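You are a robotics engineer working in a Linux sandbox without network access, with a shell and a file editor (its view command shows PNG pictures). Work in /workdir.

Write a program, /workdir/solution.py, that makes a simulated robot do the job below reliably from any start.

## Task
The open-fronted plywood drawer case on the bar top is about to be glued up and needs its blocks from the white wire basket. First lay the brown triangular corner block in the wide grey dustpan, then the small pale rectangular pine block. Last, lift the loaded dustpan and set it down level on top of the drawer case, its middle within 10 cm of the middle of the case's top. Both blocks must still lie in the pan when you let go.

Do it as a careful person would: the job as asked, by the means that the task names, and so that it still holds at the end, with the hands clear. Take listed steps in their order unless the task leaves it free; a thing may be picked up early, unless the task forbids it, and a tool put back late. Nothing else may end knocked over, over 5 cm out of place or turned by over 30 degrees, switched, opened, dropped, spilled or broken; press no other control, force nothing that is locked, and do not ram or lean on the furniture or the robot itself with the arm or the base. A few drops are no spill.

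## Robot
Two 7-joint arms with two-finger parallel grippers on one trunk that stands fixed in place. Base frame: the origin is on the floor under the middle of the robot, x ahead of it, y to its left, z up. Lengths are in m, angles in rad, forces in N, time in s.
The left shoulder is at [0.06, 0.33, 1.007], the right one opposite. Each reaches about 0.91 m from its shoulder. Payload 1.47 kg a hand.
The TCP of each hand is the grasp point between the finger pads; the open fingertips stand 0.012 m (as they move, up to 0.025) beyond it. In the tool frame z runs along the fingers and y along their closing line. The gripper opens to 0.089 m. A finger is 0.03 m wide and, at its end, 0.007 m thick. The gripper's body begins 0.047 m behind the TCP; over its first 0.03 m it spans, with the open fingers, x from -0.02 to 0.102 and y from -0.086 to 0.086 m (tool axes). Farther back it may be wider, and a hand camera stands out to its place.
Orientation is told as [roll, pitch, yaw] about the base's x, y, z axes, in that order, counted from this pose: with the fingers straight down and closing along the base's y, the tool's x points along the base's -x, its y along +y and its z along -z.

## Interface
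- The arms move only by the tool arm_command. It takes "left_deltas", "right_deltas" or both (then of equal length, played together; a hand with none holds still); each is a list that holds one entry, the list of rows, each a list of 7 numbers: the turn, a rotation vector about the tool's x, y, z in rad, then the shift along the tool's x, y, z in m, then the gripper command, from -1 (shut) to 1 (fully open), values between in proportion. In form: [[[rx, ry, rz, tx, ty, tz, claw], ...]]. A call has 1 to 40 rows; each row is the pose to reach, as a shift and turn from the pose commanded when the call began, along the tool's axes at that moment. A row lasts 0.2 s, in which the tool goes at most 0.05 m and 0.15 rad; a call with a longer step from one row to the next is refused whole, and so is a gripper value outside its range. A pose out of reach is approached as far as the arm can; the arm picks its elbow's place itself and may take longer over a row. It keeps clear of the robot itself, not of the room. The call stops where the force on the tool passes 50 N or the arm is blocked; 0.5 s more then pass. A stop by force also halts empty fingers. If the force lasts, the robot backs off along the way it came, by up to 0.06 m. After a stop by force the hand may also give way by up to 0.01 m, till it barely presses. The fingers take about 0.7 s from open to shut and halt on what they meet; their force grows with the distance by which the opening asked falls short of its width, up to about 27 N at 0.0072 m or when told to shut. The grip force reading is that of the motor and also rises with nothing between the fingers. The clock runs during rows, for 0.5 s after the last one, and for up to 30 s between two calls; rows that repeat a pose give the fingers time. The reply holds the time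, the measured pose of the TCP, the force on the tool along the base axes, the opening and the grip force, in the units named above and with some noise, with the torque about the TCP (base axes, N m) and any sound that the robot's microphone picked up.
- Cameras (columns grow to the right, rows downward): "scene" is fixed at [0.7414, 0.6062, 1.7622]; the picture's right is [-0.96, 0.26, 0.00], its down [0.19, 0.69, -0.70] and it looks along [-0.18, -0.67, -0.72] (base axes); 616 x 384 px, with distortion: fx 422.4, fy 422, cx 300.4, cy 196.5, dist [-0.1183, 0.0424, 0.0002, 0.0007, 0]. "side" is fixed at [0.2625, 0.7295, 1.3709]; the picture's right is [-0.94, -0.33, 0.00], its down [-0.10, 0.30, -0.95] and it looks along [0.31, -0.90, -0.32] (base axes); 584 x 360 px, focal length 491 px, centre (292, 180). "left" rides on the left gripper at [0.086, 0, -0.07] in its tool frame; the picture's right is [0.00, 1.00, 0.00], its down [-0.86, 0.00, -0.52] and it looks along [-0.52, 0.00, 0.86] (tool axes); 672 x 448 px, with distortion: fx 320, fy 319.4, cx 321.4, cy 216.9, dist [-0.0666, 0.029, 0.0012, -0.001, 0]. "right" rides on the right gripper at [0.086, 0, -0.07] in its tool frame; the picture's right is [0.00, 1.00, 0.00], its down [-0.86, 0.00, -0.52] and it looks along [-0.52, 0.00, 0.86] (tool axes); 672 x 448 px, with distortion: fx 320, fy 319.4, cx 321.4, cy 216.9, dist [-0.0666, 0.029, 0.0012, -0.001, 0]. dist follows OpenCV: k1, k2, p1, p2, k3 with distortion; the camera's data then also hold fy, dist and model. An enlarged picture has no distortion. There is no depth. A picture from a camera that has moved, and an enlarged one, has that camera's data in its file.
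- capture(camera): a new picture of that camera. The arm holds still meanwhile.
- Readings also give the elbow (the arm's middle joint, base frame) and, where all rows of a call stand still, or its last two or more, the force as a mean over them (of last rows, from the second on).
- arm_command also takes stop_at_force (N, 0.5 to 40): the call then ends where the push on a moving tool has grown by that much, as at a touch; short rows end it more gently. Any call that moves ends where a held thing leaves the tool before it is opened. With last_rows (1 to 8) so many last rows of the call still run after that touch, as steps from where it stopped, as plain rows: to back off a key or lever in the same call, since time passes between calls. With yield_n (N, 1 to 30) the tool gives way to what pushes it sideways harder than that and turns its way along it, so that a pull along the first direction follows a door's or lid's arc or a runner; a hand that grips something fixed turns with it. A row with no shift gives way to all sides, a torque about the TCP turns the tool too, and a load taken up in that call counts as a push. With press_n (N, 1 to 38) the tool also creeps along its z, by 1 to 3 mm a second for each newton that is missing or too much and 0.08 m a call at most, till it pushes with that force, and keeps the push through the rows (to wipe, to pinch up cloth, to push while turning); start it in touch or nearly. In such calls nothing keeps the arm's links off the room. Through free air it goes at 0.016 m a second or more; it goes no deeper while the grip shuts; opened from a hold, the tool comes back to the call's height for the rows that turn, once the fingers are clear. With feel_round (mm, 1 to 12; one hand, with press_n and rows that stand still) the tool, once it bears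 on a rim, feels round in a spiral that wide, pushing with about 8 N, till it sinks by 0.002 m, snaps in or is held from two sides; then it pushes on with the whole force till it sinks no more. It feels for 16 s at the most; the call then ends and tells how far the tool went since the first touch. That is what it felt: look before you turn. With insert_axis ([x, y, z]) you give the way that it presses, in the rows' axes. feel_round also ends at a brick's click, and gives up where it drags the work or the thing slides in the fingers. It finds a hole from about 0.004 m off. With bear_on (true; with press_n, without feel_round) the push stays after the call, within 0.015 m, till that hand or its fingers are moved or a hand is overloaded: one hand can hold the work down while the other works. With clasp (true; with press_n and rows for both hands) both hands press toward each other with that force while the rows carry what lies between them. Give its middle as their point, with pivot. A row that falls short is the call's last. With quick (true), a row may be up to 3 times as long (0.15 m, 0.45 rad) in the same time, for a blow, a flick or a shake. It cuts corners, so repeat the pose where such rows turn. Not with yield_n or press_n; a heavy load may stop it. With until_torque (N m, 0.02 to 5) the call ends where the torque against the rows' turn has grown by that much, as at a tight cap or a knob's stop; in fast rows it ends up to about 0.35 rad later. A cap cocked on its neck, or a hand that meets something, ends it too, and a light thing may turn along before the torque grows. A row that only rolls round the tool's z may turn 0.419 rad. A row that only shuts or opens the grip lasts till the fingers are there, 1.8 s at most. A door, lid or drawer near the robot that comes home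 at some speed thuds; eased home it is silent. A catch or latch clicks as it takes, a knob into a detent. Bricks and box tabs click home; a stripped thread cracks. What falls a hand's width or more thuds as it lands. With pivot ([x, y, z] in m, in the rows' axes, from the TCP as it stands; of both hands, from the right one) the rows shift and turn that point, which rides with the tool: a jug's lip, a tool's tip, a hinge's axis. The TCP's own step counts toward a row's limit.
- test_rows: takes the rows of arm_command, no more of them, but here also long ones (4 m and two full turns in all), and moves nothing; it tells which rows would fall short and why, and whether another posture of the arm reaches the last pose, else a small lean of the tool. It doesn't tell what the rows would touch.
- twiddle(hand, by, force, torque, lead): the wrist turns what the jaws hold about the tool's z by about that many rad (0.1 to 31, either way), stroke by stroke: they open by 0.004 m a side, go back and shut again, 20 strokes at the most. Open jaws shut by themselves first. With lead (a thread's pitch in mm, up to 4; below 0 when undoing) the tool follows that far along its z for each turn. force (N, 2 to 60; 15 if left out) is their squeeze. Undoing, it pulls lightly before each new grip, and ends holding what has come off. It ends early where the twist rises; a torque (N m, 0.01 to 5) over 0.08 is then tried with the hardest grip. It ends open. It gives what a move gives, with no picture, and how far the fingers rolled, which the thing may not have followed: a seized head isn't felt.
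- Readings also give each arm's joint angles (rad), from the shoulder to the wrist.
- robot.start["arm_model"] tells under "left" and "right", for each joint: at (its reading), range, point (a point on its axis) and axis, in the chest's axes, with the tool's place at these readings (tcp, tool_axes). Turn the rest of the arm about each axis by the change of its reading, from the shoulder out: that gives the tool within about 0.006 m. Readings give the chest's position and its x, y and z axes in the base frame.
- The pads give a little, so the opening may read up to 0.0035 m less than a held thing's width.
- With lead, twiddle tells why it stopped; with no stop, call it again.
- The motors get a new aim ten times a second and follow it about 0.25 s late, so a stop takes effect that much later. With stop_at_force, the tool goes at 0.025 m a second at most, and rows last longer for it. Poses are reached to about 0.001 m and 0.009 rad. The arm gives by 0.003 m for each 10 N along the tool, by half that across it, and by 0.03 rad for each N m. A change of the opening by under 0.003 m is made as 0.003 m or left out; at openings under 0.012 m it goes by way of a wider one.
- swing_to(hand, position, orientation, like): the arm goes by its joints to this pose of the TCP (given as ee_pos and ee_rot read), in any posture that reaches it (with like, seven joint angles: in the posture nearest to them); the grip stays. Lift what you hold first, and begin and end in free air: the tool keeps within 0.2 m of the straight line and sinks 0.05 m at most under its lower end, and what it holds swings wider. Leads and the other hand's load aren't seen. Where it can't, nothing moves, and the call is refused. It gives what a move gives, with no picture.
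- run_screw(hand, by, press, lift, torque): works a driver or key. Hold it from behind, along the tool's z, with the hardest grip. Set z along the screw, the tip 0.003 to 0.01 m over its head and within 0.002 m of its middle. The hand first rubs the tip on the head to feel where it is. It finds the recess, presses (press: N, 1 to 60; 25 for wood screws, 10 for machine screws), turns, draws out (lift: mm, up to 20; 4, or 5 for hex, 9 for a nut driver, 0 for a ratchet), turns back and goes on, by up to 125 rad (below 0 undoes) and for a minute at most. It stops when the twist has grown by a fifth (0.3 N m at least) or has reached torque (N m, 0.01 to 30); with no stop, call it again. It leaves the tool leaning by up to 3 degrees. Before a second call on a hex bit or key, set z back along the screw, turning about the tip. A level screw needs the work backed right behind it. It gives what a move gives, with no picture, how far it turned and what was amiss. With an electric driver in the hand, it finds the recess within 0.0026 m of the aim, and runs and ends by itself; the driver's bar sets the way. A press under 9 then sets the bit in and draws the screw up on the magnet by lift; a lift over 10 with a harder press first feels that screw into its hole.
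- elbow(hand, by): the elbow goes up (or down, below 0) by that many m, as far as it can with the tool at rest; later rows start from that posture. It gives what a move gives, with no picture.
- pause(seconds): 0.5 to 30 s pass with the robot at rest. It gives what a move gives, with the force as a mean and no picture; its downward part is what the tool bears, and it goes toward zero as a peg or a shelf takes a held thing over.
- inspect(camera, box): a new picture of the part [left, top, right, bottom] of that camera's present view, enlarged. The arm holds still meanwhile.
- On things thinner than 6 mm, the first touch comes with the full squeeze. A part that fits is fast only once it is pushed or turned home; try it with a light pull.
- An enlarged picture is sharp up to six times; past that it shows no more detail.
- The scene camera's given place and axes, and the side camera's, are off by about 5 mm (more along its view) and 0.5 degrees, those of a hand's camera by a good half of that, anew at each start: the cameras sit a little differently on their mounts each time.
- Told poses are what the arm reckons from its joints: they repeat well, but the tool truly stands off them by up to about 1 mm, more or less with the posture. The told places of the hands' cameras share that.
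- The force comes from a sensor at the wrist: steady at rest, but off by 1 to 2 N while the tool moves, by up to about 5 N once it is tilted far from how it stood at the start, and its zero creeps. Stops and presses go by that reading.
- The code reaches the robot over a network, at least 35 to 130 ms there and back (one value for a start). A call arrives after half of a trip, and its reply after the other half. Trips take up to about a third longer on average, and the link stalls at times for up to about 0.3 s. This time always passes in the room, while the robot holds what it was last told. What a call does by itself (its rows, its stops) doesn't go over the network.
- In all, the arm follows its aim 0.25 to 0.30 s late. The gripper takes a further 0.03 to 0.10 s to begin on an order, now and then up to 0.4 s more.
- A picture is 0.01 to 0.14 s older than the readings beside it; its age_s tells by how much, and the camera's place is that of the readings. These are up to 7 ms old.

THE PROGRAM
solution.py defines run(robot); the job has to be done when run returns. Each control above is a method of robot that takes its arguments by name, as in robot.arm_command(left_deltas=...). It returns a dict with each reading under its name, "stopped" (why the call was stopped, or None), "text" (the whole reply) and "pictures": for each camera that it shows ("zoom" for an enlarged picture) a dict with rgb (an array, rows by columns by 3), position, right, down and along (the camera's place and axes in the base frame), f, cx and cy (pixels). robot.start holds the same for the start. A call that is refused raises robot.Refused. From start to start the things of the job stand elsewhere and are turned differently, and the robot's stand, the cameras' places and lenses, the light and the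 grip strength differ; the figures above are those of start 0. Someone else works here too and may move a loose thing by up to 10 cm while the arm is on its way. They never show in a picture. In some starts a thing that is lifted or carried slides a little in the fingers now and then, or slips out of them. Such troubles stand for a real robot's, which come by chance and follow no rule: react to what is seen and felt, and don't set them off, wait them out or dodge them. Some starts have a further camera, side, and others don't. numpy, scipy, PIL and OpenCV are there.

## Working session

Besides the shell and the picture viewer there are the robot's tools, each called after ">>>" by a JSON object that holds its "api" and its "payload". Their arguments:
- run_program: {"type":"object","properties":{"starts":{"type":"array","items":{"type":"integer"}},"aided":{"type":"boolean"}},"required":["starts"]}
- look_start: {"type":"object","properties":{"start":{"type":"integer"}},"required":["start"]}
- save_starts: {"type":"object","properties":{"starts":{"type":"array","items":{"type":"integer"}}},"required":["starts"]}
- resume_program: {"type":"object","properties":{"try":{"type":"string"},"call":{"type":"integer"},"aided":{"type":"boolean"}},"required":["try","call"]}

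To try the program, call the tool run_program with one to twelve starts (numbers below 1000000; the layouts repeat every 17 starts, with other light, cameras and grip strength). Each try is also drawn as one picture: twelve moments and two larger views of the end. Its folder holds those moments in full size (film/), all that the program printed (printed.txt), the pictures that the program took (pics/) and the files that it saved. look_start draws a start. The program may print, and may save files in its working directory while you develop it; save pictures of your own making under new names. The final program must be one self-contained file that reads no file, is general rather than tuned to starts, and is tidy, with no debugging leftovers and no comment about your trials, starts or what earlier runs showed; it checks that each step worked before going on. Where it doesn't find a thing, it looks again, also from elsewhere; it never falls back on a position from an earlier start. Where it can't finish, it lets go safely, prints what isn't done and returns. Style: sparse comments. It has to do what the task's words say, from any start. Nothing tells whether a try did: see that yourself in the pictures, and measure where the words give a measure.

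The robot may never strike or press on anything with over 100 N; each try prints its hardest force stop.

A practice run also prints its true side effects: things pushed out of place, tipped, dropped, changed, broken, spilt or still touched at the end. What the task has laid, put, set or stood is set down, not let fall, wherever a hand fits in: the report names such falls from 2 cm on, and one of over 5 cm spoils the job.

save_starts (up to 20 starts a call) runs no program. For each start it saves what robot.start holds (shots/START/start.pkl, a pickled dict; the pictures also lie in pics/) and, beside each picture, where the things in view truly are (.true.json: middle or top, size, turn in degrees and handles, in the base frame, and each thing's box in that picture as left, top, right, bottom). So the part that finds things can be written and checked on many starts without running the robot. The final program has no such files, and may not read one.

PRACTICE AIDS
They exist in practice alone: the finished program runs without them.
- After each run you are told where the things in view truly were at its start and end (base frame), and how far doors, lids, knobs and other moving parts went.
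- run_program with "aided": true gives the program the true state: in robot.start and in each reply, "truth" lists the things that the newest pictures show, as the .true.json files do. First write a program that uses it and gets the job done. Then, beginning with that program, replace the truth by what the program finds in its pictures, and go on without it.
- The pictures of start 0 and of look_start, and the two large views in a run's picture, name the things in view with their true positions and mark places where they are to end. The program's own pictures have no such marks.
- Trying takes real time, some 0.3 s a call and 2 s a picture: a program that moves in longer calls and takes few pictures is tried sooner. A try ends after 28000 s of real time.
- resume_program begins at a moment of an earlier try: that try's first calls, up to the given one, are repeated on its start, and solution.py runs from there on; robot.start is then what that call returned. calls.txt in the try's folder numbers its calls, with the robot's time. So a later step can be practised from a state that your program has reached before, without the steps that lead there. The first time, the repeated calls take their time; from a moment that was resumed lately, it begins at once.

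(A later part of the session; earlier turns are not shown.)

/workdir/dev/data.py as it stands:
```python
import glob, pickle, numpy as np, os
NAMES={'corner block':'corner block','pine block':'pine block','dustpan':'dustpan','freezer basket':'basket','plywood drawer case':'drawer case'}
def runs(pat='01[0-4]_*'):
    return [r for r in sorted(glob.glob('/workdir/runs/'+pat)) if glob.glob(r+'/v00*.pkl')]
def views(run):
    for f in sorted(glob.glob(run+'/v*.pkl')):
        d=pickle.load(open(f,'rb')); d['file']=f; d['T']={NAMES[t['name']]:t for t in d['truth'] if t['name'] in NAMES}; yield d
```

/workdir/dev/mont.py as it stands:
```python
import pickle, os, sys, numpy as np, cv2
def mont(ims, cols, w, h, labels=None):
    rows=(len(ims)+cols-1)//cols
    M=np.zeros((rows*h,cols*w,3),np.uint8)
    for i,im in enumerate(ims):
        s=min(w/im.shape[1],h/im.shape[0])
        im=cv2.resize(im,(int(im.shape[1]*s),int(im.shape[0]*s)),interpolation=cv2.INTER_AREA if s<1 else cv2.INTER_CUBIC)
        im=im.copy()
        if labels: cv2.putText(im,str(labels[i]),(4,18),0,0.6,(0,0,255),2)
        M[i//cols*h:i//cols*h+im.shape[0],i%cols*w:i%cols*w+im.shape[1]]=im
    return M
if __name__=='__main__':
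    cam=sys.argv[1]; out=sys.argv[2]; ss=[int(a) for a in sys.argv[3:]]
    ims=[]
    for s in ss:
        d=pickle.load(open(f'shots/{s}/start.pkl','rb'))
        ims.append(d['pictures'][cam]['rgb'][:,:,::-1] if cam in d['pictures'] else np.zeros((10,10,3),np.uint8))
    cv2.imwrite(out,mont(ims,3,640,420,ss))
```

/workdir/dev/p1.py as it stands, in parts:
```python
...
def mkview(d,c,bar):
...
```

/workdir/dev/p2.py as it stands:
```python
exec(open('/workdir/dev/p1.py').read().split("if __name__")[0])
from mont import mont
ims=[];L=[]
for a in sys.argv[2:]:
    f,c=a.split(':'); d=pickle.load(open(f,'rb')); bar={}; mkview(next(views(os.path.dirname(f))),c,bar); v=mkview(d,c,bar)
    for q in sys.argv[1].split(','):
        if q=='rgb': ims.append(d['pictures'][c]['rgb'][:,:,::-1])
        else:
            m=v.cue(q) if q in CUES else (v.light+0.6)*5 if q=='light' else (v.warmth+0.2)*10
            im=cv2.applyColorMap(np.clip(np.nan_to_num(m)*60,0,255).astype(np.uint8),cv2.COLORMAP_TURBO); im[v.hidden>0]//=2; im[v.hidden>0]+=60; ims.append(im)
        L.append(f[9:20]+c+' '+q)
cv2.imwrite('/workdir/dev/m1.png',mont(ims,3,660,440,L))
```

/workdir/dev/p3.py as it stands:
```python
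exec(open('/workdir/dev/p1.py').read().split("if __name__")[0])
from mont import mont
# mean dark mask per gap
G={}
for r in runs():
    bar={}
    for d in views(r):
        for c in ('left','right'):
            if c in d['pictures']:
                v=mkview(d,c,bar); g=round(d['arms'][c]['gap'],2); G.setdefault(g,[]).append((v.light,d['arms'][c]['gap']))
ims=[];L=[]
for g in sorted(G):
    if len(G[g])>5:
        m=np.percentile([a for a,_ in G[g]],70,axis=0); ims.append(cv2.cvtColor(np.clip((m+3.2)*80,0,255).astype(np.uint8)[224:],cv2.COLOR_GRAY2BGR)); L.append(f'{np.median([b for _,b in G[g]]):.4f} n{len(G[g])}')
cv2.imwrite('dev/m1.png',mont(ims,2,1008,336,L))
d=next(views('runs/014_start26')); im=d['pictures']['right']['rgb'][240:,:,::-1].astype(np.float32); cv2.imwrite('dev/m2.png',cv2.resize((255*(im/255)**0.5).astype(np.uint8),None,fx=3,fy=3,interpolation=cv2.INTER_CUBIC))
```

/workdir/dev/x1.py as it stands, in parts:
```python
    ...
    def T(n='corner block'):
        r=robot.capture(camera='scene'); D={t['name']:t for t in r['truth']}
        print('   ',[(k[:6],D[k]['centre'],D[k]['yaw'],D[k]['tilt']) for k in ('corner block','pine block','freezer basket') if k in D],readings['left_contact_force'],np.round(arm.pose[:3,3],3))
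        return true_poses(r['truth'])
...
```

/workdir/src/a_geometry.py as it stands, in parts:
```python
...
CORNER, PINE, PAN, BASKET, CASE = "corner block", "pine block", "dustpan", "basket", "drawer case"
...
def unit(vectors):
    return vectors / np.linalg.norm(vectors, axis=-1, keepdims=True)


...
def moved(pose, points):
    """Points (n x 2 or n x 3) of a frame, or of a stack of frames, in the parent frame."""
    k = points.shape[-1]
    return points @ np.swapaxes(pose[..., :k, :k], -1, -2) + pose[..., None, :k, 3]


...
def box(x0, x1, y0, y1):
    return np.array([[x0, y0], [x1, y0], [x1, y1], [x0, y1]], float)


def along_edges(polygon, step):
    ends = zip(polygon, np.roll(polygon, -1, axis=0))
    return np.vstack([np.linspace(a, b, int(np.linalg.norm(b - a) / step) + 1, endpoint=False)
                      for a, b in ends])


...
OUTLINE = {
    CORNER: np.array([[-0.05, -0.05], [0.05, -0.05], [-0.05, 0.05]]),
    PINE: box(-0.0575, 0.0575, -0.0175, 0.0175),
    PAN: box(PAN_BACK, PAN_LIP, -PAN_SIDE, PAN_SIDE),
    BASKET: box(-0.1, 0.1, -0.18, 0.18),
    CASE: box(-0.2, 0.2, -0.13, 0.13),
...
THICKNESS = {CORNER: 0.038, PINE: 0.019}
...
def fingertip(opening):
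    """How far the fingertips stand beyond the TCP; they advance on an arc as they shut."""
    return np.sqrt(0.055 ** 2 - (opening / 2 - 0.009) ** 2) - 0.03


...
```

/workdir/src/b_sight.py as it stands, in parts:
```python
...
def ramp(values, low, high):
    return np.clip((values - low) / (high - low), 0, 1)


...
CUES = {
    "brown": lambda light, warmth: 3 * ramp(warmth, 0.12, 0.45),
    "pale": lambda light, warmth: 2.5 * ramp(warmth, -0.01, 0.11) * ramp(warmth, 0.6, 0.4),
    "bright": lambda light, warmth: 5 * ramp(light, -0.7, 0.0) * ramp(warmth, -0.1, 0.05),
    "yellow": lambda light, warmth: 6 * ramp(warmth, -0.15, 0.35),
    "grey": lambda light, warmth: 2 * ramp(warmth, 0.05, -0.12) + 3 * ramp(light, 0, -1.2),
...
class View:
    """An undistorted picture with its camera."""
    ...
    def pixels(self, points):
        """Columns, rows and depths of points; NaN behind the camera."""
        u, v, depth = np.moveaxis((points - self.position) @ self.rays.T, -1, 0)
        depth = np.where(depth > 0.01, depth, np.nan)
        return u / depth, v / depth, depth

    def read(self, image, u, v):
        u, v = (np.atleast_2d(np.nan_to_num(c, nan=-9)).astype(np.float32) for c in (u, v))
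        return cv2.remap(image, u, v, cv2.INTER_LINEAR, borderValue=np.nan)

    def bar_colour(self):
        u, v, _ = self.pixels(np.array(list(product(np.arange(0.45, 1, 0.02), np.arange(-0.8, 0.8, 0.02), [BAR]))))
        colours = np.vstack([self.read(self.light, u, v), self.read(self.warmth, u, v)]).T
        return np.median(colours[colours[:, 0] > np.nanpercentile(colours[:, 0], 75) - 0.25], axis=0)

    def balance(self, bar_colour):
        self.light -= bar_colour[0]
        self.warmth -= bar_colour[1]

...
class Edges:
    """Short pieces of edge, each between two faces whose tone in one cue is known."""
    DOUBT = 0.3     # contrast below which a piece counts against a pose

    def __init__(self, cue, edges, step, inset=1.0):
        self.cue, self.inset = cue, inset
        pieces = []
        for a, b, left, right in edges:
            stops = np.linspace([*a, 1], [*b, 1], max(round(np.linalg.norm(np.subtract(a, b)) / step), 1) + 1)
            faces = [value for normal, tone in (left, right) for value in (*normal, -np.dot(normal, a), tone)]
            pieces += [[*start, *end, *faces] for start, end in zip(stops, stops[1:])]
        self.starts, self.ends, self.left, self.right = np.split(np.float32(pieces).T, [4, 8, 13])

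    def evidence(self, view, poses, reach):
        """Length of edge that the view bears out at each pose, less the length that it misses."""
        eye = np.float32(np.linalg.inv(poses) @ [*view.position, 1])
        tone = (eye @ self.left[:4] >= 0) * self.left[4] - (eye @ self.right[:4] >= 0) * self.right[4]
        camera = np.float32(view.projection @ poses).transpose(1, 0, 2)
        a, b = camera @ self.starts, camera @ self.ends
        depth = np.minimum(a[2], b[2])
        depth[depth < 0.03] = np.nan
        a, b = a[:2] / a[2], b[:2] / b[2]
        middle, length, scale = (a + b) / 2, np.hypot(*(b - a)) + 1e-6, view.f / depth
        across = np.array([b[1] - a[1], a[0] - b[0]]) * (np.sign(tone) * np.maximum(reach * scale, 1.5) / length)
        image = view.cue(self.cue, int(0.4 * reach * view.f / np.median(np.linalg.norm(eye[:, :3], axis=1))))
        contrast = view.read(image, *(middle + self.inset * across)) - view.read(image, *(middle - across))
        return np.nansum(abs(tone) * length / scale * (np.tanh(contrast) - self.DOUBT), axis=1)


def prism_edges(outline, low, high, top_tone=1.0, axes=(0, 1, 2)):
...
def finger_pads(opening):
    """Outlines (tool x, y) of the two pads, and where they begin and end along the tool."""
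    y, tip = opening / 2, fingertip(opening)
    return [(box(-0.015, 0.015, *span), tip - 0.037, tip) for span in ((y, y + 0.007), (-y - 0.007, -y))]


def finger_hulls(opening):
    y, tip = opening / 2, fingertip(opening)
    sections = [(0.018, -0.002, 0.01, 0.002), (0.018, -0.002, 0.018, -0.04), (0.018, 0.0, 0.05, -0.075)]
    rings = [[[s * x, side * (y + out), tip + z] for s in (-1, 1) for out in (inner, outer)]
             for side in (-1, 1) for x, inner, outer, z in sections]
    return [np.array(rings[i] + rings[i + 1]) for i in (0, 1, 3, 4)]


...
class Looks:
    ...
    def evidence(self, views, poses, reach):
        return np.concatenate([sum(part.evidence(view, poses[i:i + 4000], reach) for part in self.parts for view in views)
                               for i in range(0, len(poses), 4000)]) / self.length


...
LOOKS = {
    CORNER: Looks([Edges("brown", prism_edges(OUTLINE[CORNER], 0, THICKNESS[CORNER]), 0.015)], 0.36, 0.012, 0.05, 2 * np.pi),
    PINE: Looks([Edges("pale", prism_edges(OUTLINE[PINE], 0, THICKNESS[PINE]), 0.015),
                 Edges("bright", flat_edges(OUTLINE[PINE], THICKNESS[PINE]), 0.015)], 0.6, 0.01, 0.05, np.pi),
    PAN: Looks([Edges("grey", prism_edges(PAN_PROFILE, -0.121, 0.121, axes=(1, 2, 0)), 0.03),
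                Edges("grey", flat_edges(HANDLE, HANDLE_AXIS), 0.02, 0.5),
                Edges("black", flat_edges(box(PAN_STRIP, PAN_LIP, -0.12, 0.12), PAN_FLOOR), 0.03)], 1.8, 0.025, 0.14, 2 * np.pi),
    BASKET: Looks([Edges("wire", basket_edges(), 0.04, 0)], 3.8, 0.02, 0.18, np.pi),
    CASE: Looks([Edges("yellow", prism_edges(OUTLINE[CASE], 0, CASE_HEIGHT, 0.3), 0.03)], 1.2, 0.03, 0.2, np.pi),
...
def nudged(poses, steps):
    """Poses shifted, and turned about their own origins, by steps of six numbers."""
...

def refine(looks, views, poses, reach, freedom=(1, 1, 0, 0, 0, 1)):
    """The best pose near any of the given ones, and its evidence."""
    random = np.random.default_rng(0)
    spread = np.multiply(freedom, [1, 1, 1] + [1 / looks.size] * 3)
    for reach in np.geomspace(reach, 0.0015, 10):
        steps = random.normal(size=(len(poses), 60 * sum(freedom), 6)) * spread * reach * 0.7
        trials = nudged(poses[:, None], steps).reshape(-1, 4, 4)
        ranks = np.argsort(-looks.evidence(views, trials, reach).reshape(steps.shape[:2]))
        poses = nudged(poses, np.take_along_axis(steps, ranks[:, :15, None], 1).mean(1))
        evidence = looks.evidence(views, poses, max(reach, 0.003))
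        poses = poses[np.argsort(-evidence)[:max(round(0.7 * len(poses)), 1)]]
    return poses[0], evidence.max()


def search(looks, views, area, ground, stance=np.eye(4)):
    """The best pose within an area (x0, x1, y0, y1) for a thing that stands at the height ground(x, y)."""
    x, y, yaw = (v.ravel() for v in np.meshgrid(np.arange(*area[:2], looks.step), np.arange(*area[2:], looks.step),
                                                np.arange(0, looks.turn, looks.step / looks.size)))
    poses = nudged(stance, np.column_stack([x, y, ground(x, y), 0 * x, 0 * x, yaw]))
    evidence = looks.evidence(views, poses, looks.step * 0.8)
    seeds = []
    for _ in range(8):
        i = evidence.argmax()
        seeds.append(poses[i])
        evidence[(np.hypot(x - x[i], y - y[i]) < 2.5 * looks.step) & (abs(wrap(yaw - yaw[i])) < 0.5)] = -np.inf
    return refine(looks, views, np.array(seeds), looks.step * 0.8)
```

View /workdir/dev/m1.png

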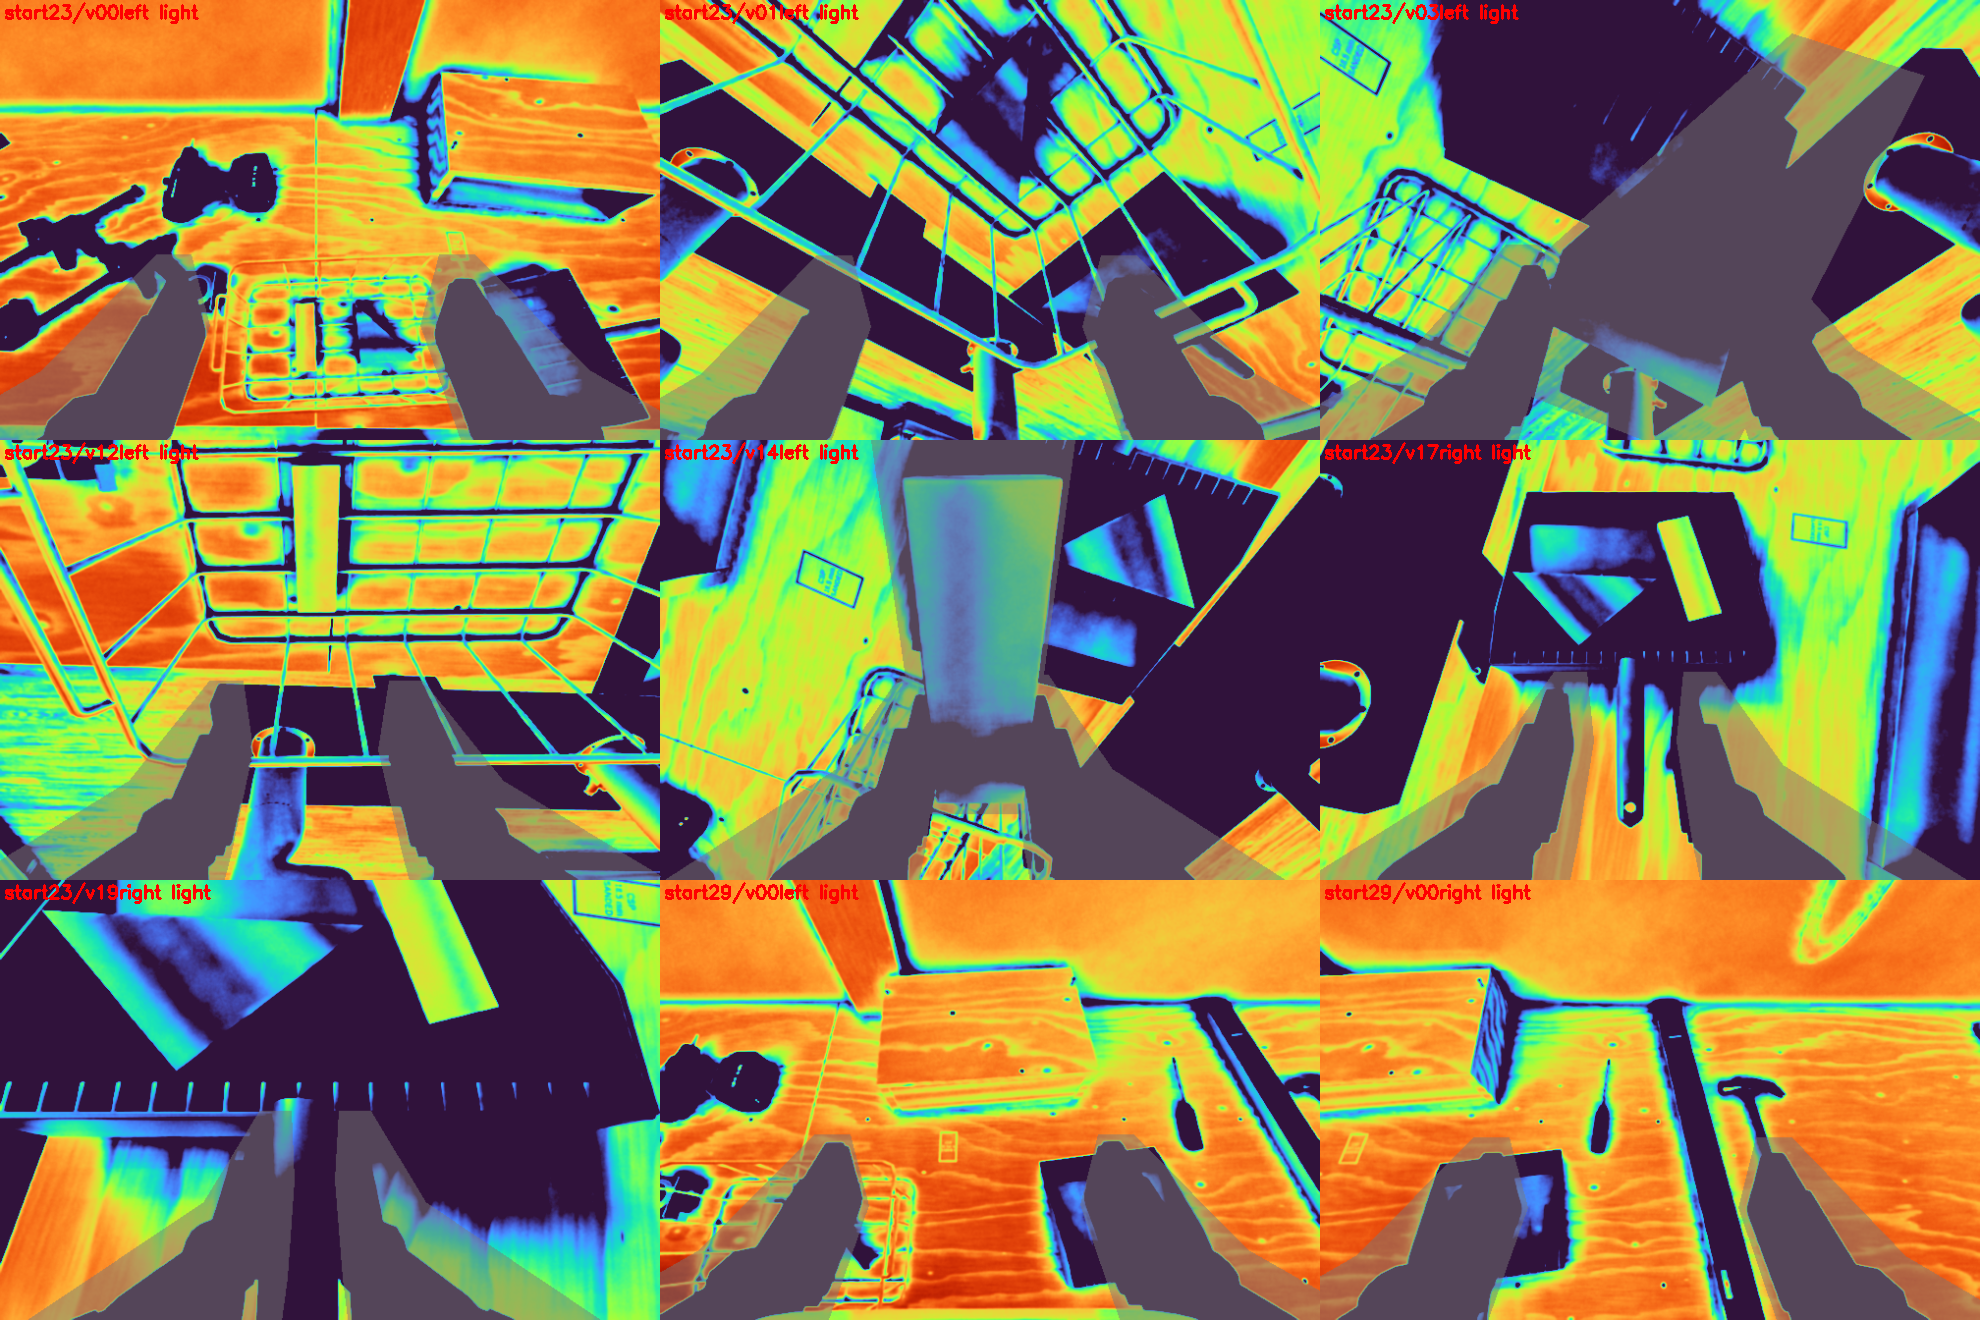

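```bash
cd /workdir; cat > dev/s3.py <<'EOF'
exec(open('/workdir/dev/p1.py').read().split("if __name__")[0])
S={}
for r in runs('01[34]*'):
    bar={}
    for d in views(r):
        for c in ('left','right'):
            if c not in d['pictures']: continue
            v=mkview(d,c,bar)
            if any(a['holding'] for a in d['arms'].values()): continue
            for n in (CORNER,PINE):
                if n not in d['T'] or d['T'][n].get('tilt',0)>3: continue
                O=OUTLINE[n]; m=O.mean(0); P=d['known'][n]; tag=d['tag']=='survey'
                def add(k,X):
                    u,w,_=v.pixels(moved(P,X)); h=v.read(np.float32(v.hidden),u,w)[0]
                    S.setdefault((n,tag,k),[]).extend(np.array([v.read(v.light,u,w)[0],v.read(v.warmth,u,w)[0]]).T[h==0])
                add('top',np.array([[*(m+k*(p-m)),THICKNESS[n]] for p in along_edges(O,0.02) for k in (0.3,0.6)]))
                eye=np.linalg.inv(P)@[*v.position,1]
                for i in range(len(O)):
                    a,b=O[i-1],O[i]; nn=unit(np.array([(b-a)[1],-(b-a)[0]]))
                    if nn@(eye[:2]-a)>0.5*eye[2]: add('side',np.array([[*(a+k*(b-a)),THICKNESS[n]/2] for k in (.3,.5,.7)]))
            if d['file'].endswith('v00_survey.pkl') and c=='left':
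                k=(v.warmth>0.7)&(v.hidden==0); S.setdefault(('other',1,''),[]).extend(np.array([v.light[k],v.warmth[k]]).T)
for k,a in sorted(S.items()): print(k,len(a),np.percentile(a,[2,10,50,90,98],axis=0).T.round(2).tolist())
EOF
python3 dev/s3.py
```

```text
('corner block', False, 'side') 23 [[-2.01, -1.85, -1.42, -1.05, -0.78], [0.48, 0.51, 0.63, 0.8, 0.87]]
('corner block', False, 'top') 3104 [[-0.91, -0.74, -0.51, -0.29, -0.2], [0.34, 0.38, 0.49, 0.6, 0.65]]
('corner block', True, 'side') 61 [[-1.95, -1.66, -1.22, -0.82, -0.36], [-0.07, 0.45, 0.57, 0.74, 0.81]]
('corner block', True, 'top') 2939 [[-0.7, -0.62, -0.44, -0.26, -0.16], [0.34, 0.39, 0.5, 0.62, 0.65]]
('other', 1, '') 24250 [[-1.89, -1.41, -0.83, -0.54, -0.32], [0.72, 0.78, 1.04, 1.29, 1.43]]
('pine block', False, 'side') 37 [[-1.55, -1.44, -0.94, -0.4, -0.35], [0.08, 0.18, 0.24, 0.29, 0.36]]
('pine block', False, 'top') 1744 [[-0.33, -0.25, -0.09, 0.04, 0.1], [0.06, 0.07, 0.13, 0.22, 0.25]]
('pine block', True, 'side') 175 [[-1.72, -1.43, -0.66, -0.44, -0.4], [0.02, 0.14, 0.25, 0.3, 0.41]]
('pine block', True, 'top') 2955 [[-0.32, -0.17, -0.05, 0.04, 0.08], [0.06, 0.07, 0.12, 0.21, 0.23]]
```

```bash
cd /workdir; python3 - <<'EOF'
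s=open('src/b_sight.py').read()
s=s.replace('3 * ramp(warmth, 0.12, 0.45),','3 * ramp(warmth, 0.15, 0.42) * ramp(warmth, 0.95, 0.75),')
s=s.replace('''    DOUBT = 0.3     # contrast below which a piece counts against a pose

    def __init__(self, cue, edges, step, inset=1.0):
        self.cue, self.inset = cue, inset
''','''
    def __init__(self, cue, edges, step, inset=1.0, doubt=0.3):
        self.cue, self.inset, self.doubt = cue, inset, doubt
''').replace('self.DOUBT','self.doubt')
s=s.replace("np.maximum(reach * scale, 1.5) / length)","np.maximum(reach * scale, 1.5) / length)")
s=s.replace('''        contrast = view.read(image, *(middle + self.inset * across)) - view.read(image, *(middle - across))
''','''        contrast = view.read(image, *(middle + self.inset * across)) - view.read(image, *(middle - (1 if self.inset else 1+0.006/reach) * across))
''')
s=s.replace('0.04, 0)], 3.8','0.04, 0, 0.05)], 3.8')
s=s.replace('[(0.018, -0.002, 0.01, 0.002), (0.018, -0.002, 0.018, -0.04), (0.018, 0.0, 0.05, -0.075)]','[(0.017, -0.001, 0.009, 0.001), (0.017, -0.001, 0.014, -0.038), (0.017, 0.0, 0.04, -0.075)]')
open('src/b_sight.py','w').write(s)
EOF
cat > dev/p4.py <<'EOF'
exec(open('/workdir/dev/p1.py').read().split("if __name__")[0])
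CUES['finger']=lambda light,warmth: 3*ramp(light,-0.9,-2.0)
def calib(d,c):
    v=View(d['pictures'][c]); v.balance(v.bar_colour()); a=d['arms'][c]
    L=Looks([Edges('finger',prism_edges(*pad),0.004) for pad in finger_pads(a['gap'])],0.2,0,1,0)
    p,e=refine(L,[v],a['pose'][None],0.004,(1,1,1,0,0,0),0.0004)
    return -(np.linalg.inv(a['pose'])@p)[:3,3],e
def true_off(r,c):
    # camera shift (tool frame) that best explains true poses in close views
    bar={}; D=[]
    for d in views(r):
        if c not in d['pictures']: continue
        v=mkview(d,c,bar)
        if d['tag'] in('corner','pine','dustpan') and not d['arms'][c]['holding']:
            n={'corner':CORNER,'pine':PINE,'dustpan':PAN}[d['tag']]
            if n in d['T'] and d['T'][n].get('tilt',0)<2: D.append((v,n,d['known'][n],d['arms'][c]['pose']))
    if not D: return None
    rng=np.random.default_rng(0); o=np.zeros(3)
    for reach in np.geomspace(0.008,0.001,12):
        S=o+rng.normal(size=(200,3))*reach*.7; e=0
        for v,n,P,T in D: e=e+LOOKS[n].evidence([v],nudged(P,np.c_[-S@T[:3,:3].T,0*S]),reach)
        o=S[np.argsort(-e)[:20]].mean(0)
    return o,len(D)
if __name__=='__main__':
  A=[]
  for r in runs('01[034]*'):
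    for c in ('left','right'):
        d=next(views(r)); o,e=calib(d,c); t=true_off(r,c)
        print(r[-11:],c,(o*1000).round(1),round(e,2),t and ((t[0]*1000).round(1),t[1],((t[0]-o)*1000).round(1)),flush=True)
        if t: A.append([t[0],t[0]-o])
  print(np.median(A,0).round(4),np.std(A,0).round(4))
EOF
sed -i 's/def refine(looks, views, poses, reach, freedom=(1, 1, 0, 0, 0, 1)):/def refine(looks, views, poses, reach, freedom=(1, 1, 0, 0, 0, 1), finest=0.0015):/; s/np.geomspace(reach, 0.0015, 10)/np.geomspace(reach, finest, 10)/; s/max(reach, 0.003))/max(reach, 2 * finest))/' src/b_sight.py
python3 dev/p1.py '01[034]*' basket,corner & python3 dev/p4.py > /tmp/p4.txt; wait; cat /tmp/p4.txt
```

```text
/010_start0 | corn e0.58/0.58 +8,+1 -1° 3.3s | bask e0.24/0.24 +2,-2 -1° 2.1s
/010_start2 | corn e1.00/1.00 -0,-2 +1° 2.7s | bask e0.43/0.46 +2,-33 +0° 2.1s
/010_start3 | corn e0.64/0.64 +7,-2 -0° 3.5s | bask e0.52/0.53 +5,-2 -1° 2.3s
013_start18 | corn e0.25/0.33 +315,-536 +40° 3.3s | bask e0.41/0.40 -2,+2 +1° 1.2s
013_start21 | corn e0.18/0.16 -41,+24 -138° 1.6s | bask e0.41/0.42 +3,+0 -0° 1.1s
013_start22 | corn e1.00/1.00 +1,+0 +0° 1.6s | bask e0.77/0.78 -1,+0 +1° 1.1s
014_start23 | corn e0.66/0.67 +1,+5 +0° 1.6s | bask e0.46/0.72 -5,+84 -0° 1.1s
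014_start24 | corn e1.02/1.02 -0,-3 +2° 1.8s | bask e0.65/0.86 -1,+28 +0° 1.1s
014_start25 | corn e0.74/0.74 +1,+2 -2° 1.6s | bask e0.87/0.87 -1,+1 +0° 1.1s
014_start26 | corn e1.10/1.09 +5,+1 +1° 1.7s | bask e0.80/0.80 +5,+5 -1° 1.1s
014_start27 | corn e0.85/0.85 +1,-0 +3° 1.7s | bask e0.80/0.80 +1,+1 +0° 1.0s
014_start29 | corn e0.18/0.18 -44,+23 -137° 1.5s | bask e0.40/0.40 +1,+0 -0° 1.0s
014_start30 | corn e1.23/1.23 -1,+1 -1° 1.5s | bask e0.90/0.89 -2,+5 -0° 1.0s
014_start31 | corn e1.22/1.22 -1,-0 +0° 1.6s | bask e1.10/1.11 +0,+0 -0° 1.0s
014_start32 | corn e0.23/0.33 +341,-124 -7° 1.6s | bask e0.52/0.52 +1,-4 -0° 1.0s
014_start33 | corn e1.10/1.10 +4,+0 +1° 1.6s | bask e0.91/0.91 +4,+2 -0° 1.0s
/010_start0 left [-4.8  2.7  3.2] 0.41 (array([-3.7,  2. ,  0.3]), 6, array([ 1.1, -0.7, -2.9]))
/010_start0 right [-3.2  2.1  8.8] 0.5 (array([2.8, 3.5, 1.5]), 2, array([ 6. ,  1.4, -7.2]))
/010_start2 left [-0.  -1.4  0.6] 0.36 (array([ 0.4, -0.9, -2.4]), 4, array([ 0.5,  0.6, -3. ]))
/010_start2 right [-2.2 -1.6  2. ] 0.37 (array([ 0.9, -1. , -5.2]), 2, array([ 3.1,  0.6, -7.1]))
/010_start3 left [-1.5 -0.4 -1.1] 0.6 (array([-0.4, -1.5, -6.3]), 6, array([ 1.1, -1.2, -5.2]))
/010_start3 right [-1.2  1.2  2.4] 0.51 None
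013_start18 left [-0.3  1.1  3.8] 0.55 None
013_start18 right [-1.8  0.7 -0.2] 0.65 (array([ 0.8, -0.1, -4.8]), 6, array([ 2.6, -0.8, -4.7]))
013_start21 left [-0.5  1.1  0.2] 0.61 (array([ 1.7,  2. , -3.6]), 6, array([ 2.1,  0.8, -3.8]))
013_start21 right [-2.6 -1.5  4.4] 0.52 None
013_start22 left [-2.6 -0.8  4.9] 0.64 (array([ 0.3, -0.8,  0.5]), 4, array([ 2.9,  0. , -4.4]))
013_start22 right [-3.7 -0.6  1.4] 0.66 (array([-1.1,  0.5, -4.3]), 4, array([ 2.6,  1. , -5.6]))
014_start23 left [ 2.4 -1.6  3.2] 0.61 (array([ 4.8, -1.5, -0.3]), 8, array([ 2.4,  0.1, -3.5]))
014_start23 right [-0.7  3.9  2.5] 0.6 (array([ 4.1,  5. , -0.5]), 2, array([ 4.7,  1. , -3.1]))
014_start24 left [-1.2 -3.   1.8] 0.63 (array([ 0.1, -3.1, -1.9]), 6, array([ 1.2, -0.1, -3.8]))
014_start24 right [-0.5  0.3  2.6] 0.62 (array([ 5.2,  1.8, -0.6]), 2, array([ 5.8,  1.5, -3.2]))
014_start25 left [2.7 0.6 3. ] 0.54 (array([ 3.2, -0.5,  0.7]), 4, array([ 0.5, -1. , -2.3]))
014_start25 right [-1.2  0.5  0.3] 0.64 (array([ 2.1,  2.7, -3.4]), 2, array([ 3.3,  2.2, -3.7]))
014_start26 left [-4.9  2.8  2.4] 0.64 (array([-5.1,  2.8, -1.2]), 20, array([-0.1, -0.1, -3.6]))
014_start26 right [-1.3 -0.9  1.8] 0.63 None
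014_start27 left [-0.1  1.5  2. ] 0.63 (array([-1.1,  0.8,  1.6]), 4, array([-0.9, -0.7, -0.4]))
014_start27 right [0.7 1.5 6.2] 0.63 (array([4.1, 1.9, 0.4]), 4, array([ 3.5,  0.4, -5.8]))
014_start29 left [ 0.1  0.2 -1.6] 0.53 (array([ 3.7,  1.6, -8.4]), 6, array([ 3.6,  1.4, -6.8]))
014_start29 right [ 0.7 -0.1  1.2] 0.55 None
014_start30 left [-1.4  0.5  7.2] 0.63 (array([-1.4, -0.3,  5.3]), 10, array([-0.1, -0.8, -1.9]))
014_start30 right [-4.6  0.2  5.4] 0.65 None
014_start31 left [ 1.  -0.1  1.6] 0.64 (array([ 3. ,  0.1, -1.6]), 4, array([ 2. ,  0.1, -3.1]))
014_start31 right [-5.5  0.6  5.5] 0.62 (array([-2.7, -0.2,  2.2]), 2, array([ 2.7, -0.8, -3.4]))
014_start32 left [-2.4  1.1  6.5] 0.62 None
014_start32 right [-1.9 -1.7  5.8] 0.6 (array([-1.7, -2.7,  3.3]), 6, array([ 0.2, -1. , -2.5]))
014_start33 left [-2.1  0.8 -0.1] 0.58 (array([-0. ,  1. , -5.1]), 6, array([ 2. ,  0.2, -4.9]))
014_start33 right [-0.1 -1.  -1.1] 0.65 (array([ 0.3,  1.8, -5. ]), 2, array([ 0.4,  2.7, -4. ]))
[[ 0.0004  0.0005 -0.0012]
 [ 0.0021  0.0001 -0.0037]] [[0.0026 0.0019 0.0032]
 [0.0018 0.001  0.0016]]
```

```bash
cd /workdir; python3 - <<'EOF'
s=open('src/b_sight.py').read()
s=s.replace('''    for _ in range(8):
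        i = evidence.argmax()''','''    for _ in range(16):
        i = evidence.argmax()''').replace('< 2.5 * looks.step','< 1.9 * looks.step')
s=s.replace('max(round(0.7 * len(poses)), 1)','max(round(0.75 * len(poses)), 1)').replace('return poses[0], evidence.max()','return poses[0], evidence.max()')
open('src/b_sight.py','w').write(s)
EOF
cat > dev/p5.py <<'EOF'
exec(open('/workdir/dev/p4.py').read().split("if __name__")[0])
D=[(d,c) for r in runs('01[34]*') for d in [next(views(r))] for c in ('left','right')]
V=[]
for d,c in D:
    v=View(d['pictures'][c]); v.balance(v.bar_colour()); V.append((v,d['arms'][c]))
def test(hw,yi,yo,tip,ln=0.037):
    O=[];E=[]
    for v,a in V:
        y=a['gap']/2; t=fingertip(a['gap'])+tip
        L=Looks([Edges('finger',prism_edges(box(-hw,hw,*sp),t-ln,t),0.004) for sp in((y+yi,y+yo),(-y-yo,-y-yi))],0.2,0,1,0)
        p,e=refine(L,[v],a['pose'][None],0.004,(1,1,1,0,0,0),0.0003); O.append(-(np.linalg.inv(a['pose'])@p)[:3,3]); E.append(e)
    print((hw,yi,yo,tip,ln),np.mean(E).round(3),(np.mean(O,0)*1000).round(1),(np.std(O,0)*1000).round(1),flush=True)
for hw in (.015,.014,.013):
  for yi,yo in ((0,.007),(0.0005,.0075),(0.001,.008),(0,.008),(0,.009),(0.0005,.009)): test(hw,yi,yo,0)
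EOF
python3 dev/p1.py '01[034]*' basket & python3 dev/p5.py > /tmp/p4.txt; wait; cat /tmp/p4.txt
```

```text
/010_start0 | bask e0.24/0.24 +2,-2 -1° 1.4s
/010_start2 | bask e0.47/0.46 +2,+8 +0° 1.2s
/010_start3 | bask e0.53/0.53 +5,-2 -0° 1.2s
013_start18 | bask e0.38/0.40 +16,+2 +2° 1.2s
013_start21 | bask e0.42/0.42 +3,+1 -0° 1.1s
013_start22 | bask e0.78/0.78 -1,+1 +1° 1.1s
014_start23 | bask e0.72/0.72 -1,-2 -0° 1.1s
014_start24 | bask e0.86/0.86 -0,-3 +0° 1.1s
014_start25 | bask e0.87/0.87 -1,+1 -0° 1.1s
014_start26 | bask e0.80/0.80 +5,+5 -0° 1.2s
014_start27 | bask e0.80/0.80 +1,+1 +0° 1.2s
014_start29 | bask e0.40/0.40 +1,+0 -0° 1.2s
014_start30 | bask e0.90/0.89 -2,+5 -0° 1.3s
014_start31 | bask e1.11/1.11 +0,+0 -0° 1.4s
014_start32 | bask e0.52/0.52 +1,-4 +0° 1.2s
014_start33 | bask e0.91/0.91 +4,+2 +0° 1.6sTraceback (most recent call last):
  File "/workdir/dev/p5.py", line 1, in <module>
    exec(open('/workdir/dev/p4.py').read().split("if __name__")[0])
    ~~~~^^^^^^^^^^^^^^^^^^^^^^^^^^^^^^^^^^^^^^^^^^^^^^^^^^^^^^^^^^^
  File "<string>", line 1
    exec(open('/workdir/dev/p1.py').read().split("
                                                 ^
SyntaxError: unterminated string literal (detected at line 1)
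```

```bash
cd /workdir; cat > dev/inc.py <<'EOF'
def inc(name,g): exec(open(f'/workdir/dev/{name}.py').read().split("\nif __"+"name__")[0],g)
EOF
sed -i '1s/.*/import sys; sys.path.insert(0,"\/workdir\/dev"); from inc import inc; inc("p1",globals())/' dev/p2.py dev/p3.py dev/p4.py dev/s3.py; sed -i '1s/.*/import sys; sys.path.insert(0,"\/workdir\/dev"); from inc import inc; inc("p4",globals())/' dev/p5.py; python3 dev/p5.py
```

```text
(0.015, 0, 0.007, 0, 0.037) 0.568 [-1.3  0.2  2.8] [2.  1.4 2.4]
(0.015, 0.0005, 0.0075, 0, 0.037) 0.573 [-0.5  0.2  1.9] [2.  1.5 2.5]
(0.015, 0.001, 0.008, 0, 0.037) 0.555 [0.3 0.2 1. ] [2.1 1.5 2.5]
(0.015, 0, 0.008, 0, 0.037) 0.487 [-0.7  0.2  2.4] [1.9 1.4 2.4]
(0.015, 0, 0.009, 0, 0.037) 0.331 [-0.1  0.1  2.1] [1.9 1.4 2.4]
(0.015, 0.0005, 0.009, 0, 0.037) 0.479 [0.5 0.2 1.3] [2.1 1.5 2.6]
(0.014, 0, 0.007, 0, 0.037) 0.495 [-1.7  0.2  2.6] [2.1 1.5 2.3]
(0.014, 0.0005, 0.0075, 0, 0.037) 0.431 [-0.6  0.2  1.6] [2.1 1.5 2.3]
(0.014, 0.001, 0.008, 0, 0.037) 0.352 [0.3 0.2 0.7] [2.1 1.5 2.4]
(0.014, 0, 0.008, 0, 0.037) 0.563 [-0.9  0.2  2. ] [2.  1.4 2.5]
(0.014, 0, 0.009, 0, 0.037) 0.506 [-0.2  0.2  1.6] [1.9 1.4 2.5]
(0.014, 0.0005, 0.009, 0, 0.037) 0.549 [0.4 0.2 0.9] [2.  1.4 2.5]
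(0.013, 0, 0.007, 0, 0.037) 0.266 [-2.4  0.3  2.5] [2.3 1.6 2.3]
(0.013, 0.0005, 0.0075, 0, 0.037) 0.241 [-1.9  0.3  1.7] [2.2 1.6 2.4]
(0.013, 0.001, 0.008, 0, 0.037) 0.214 [-1.2  0.2  0.9] [2.3 1.7 2.4]
(0.013, 0, 0.008, 0, 0.037) 0.372 [-1.4  0.3  2. ] [2.1 1.5 2.3]
(0.013, 0, 0.009, 0, 0.037) 0.493 [-0.5  0.2  2.1] [2.  1.5 2.1]
(0.013, 0.0005, 0.009, 0, 0.037) 0.38 [0.1 0.3 1.2] [2.2 1.5 2.1]
```

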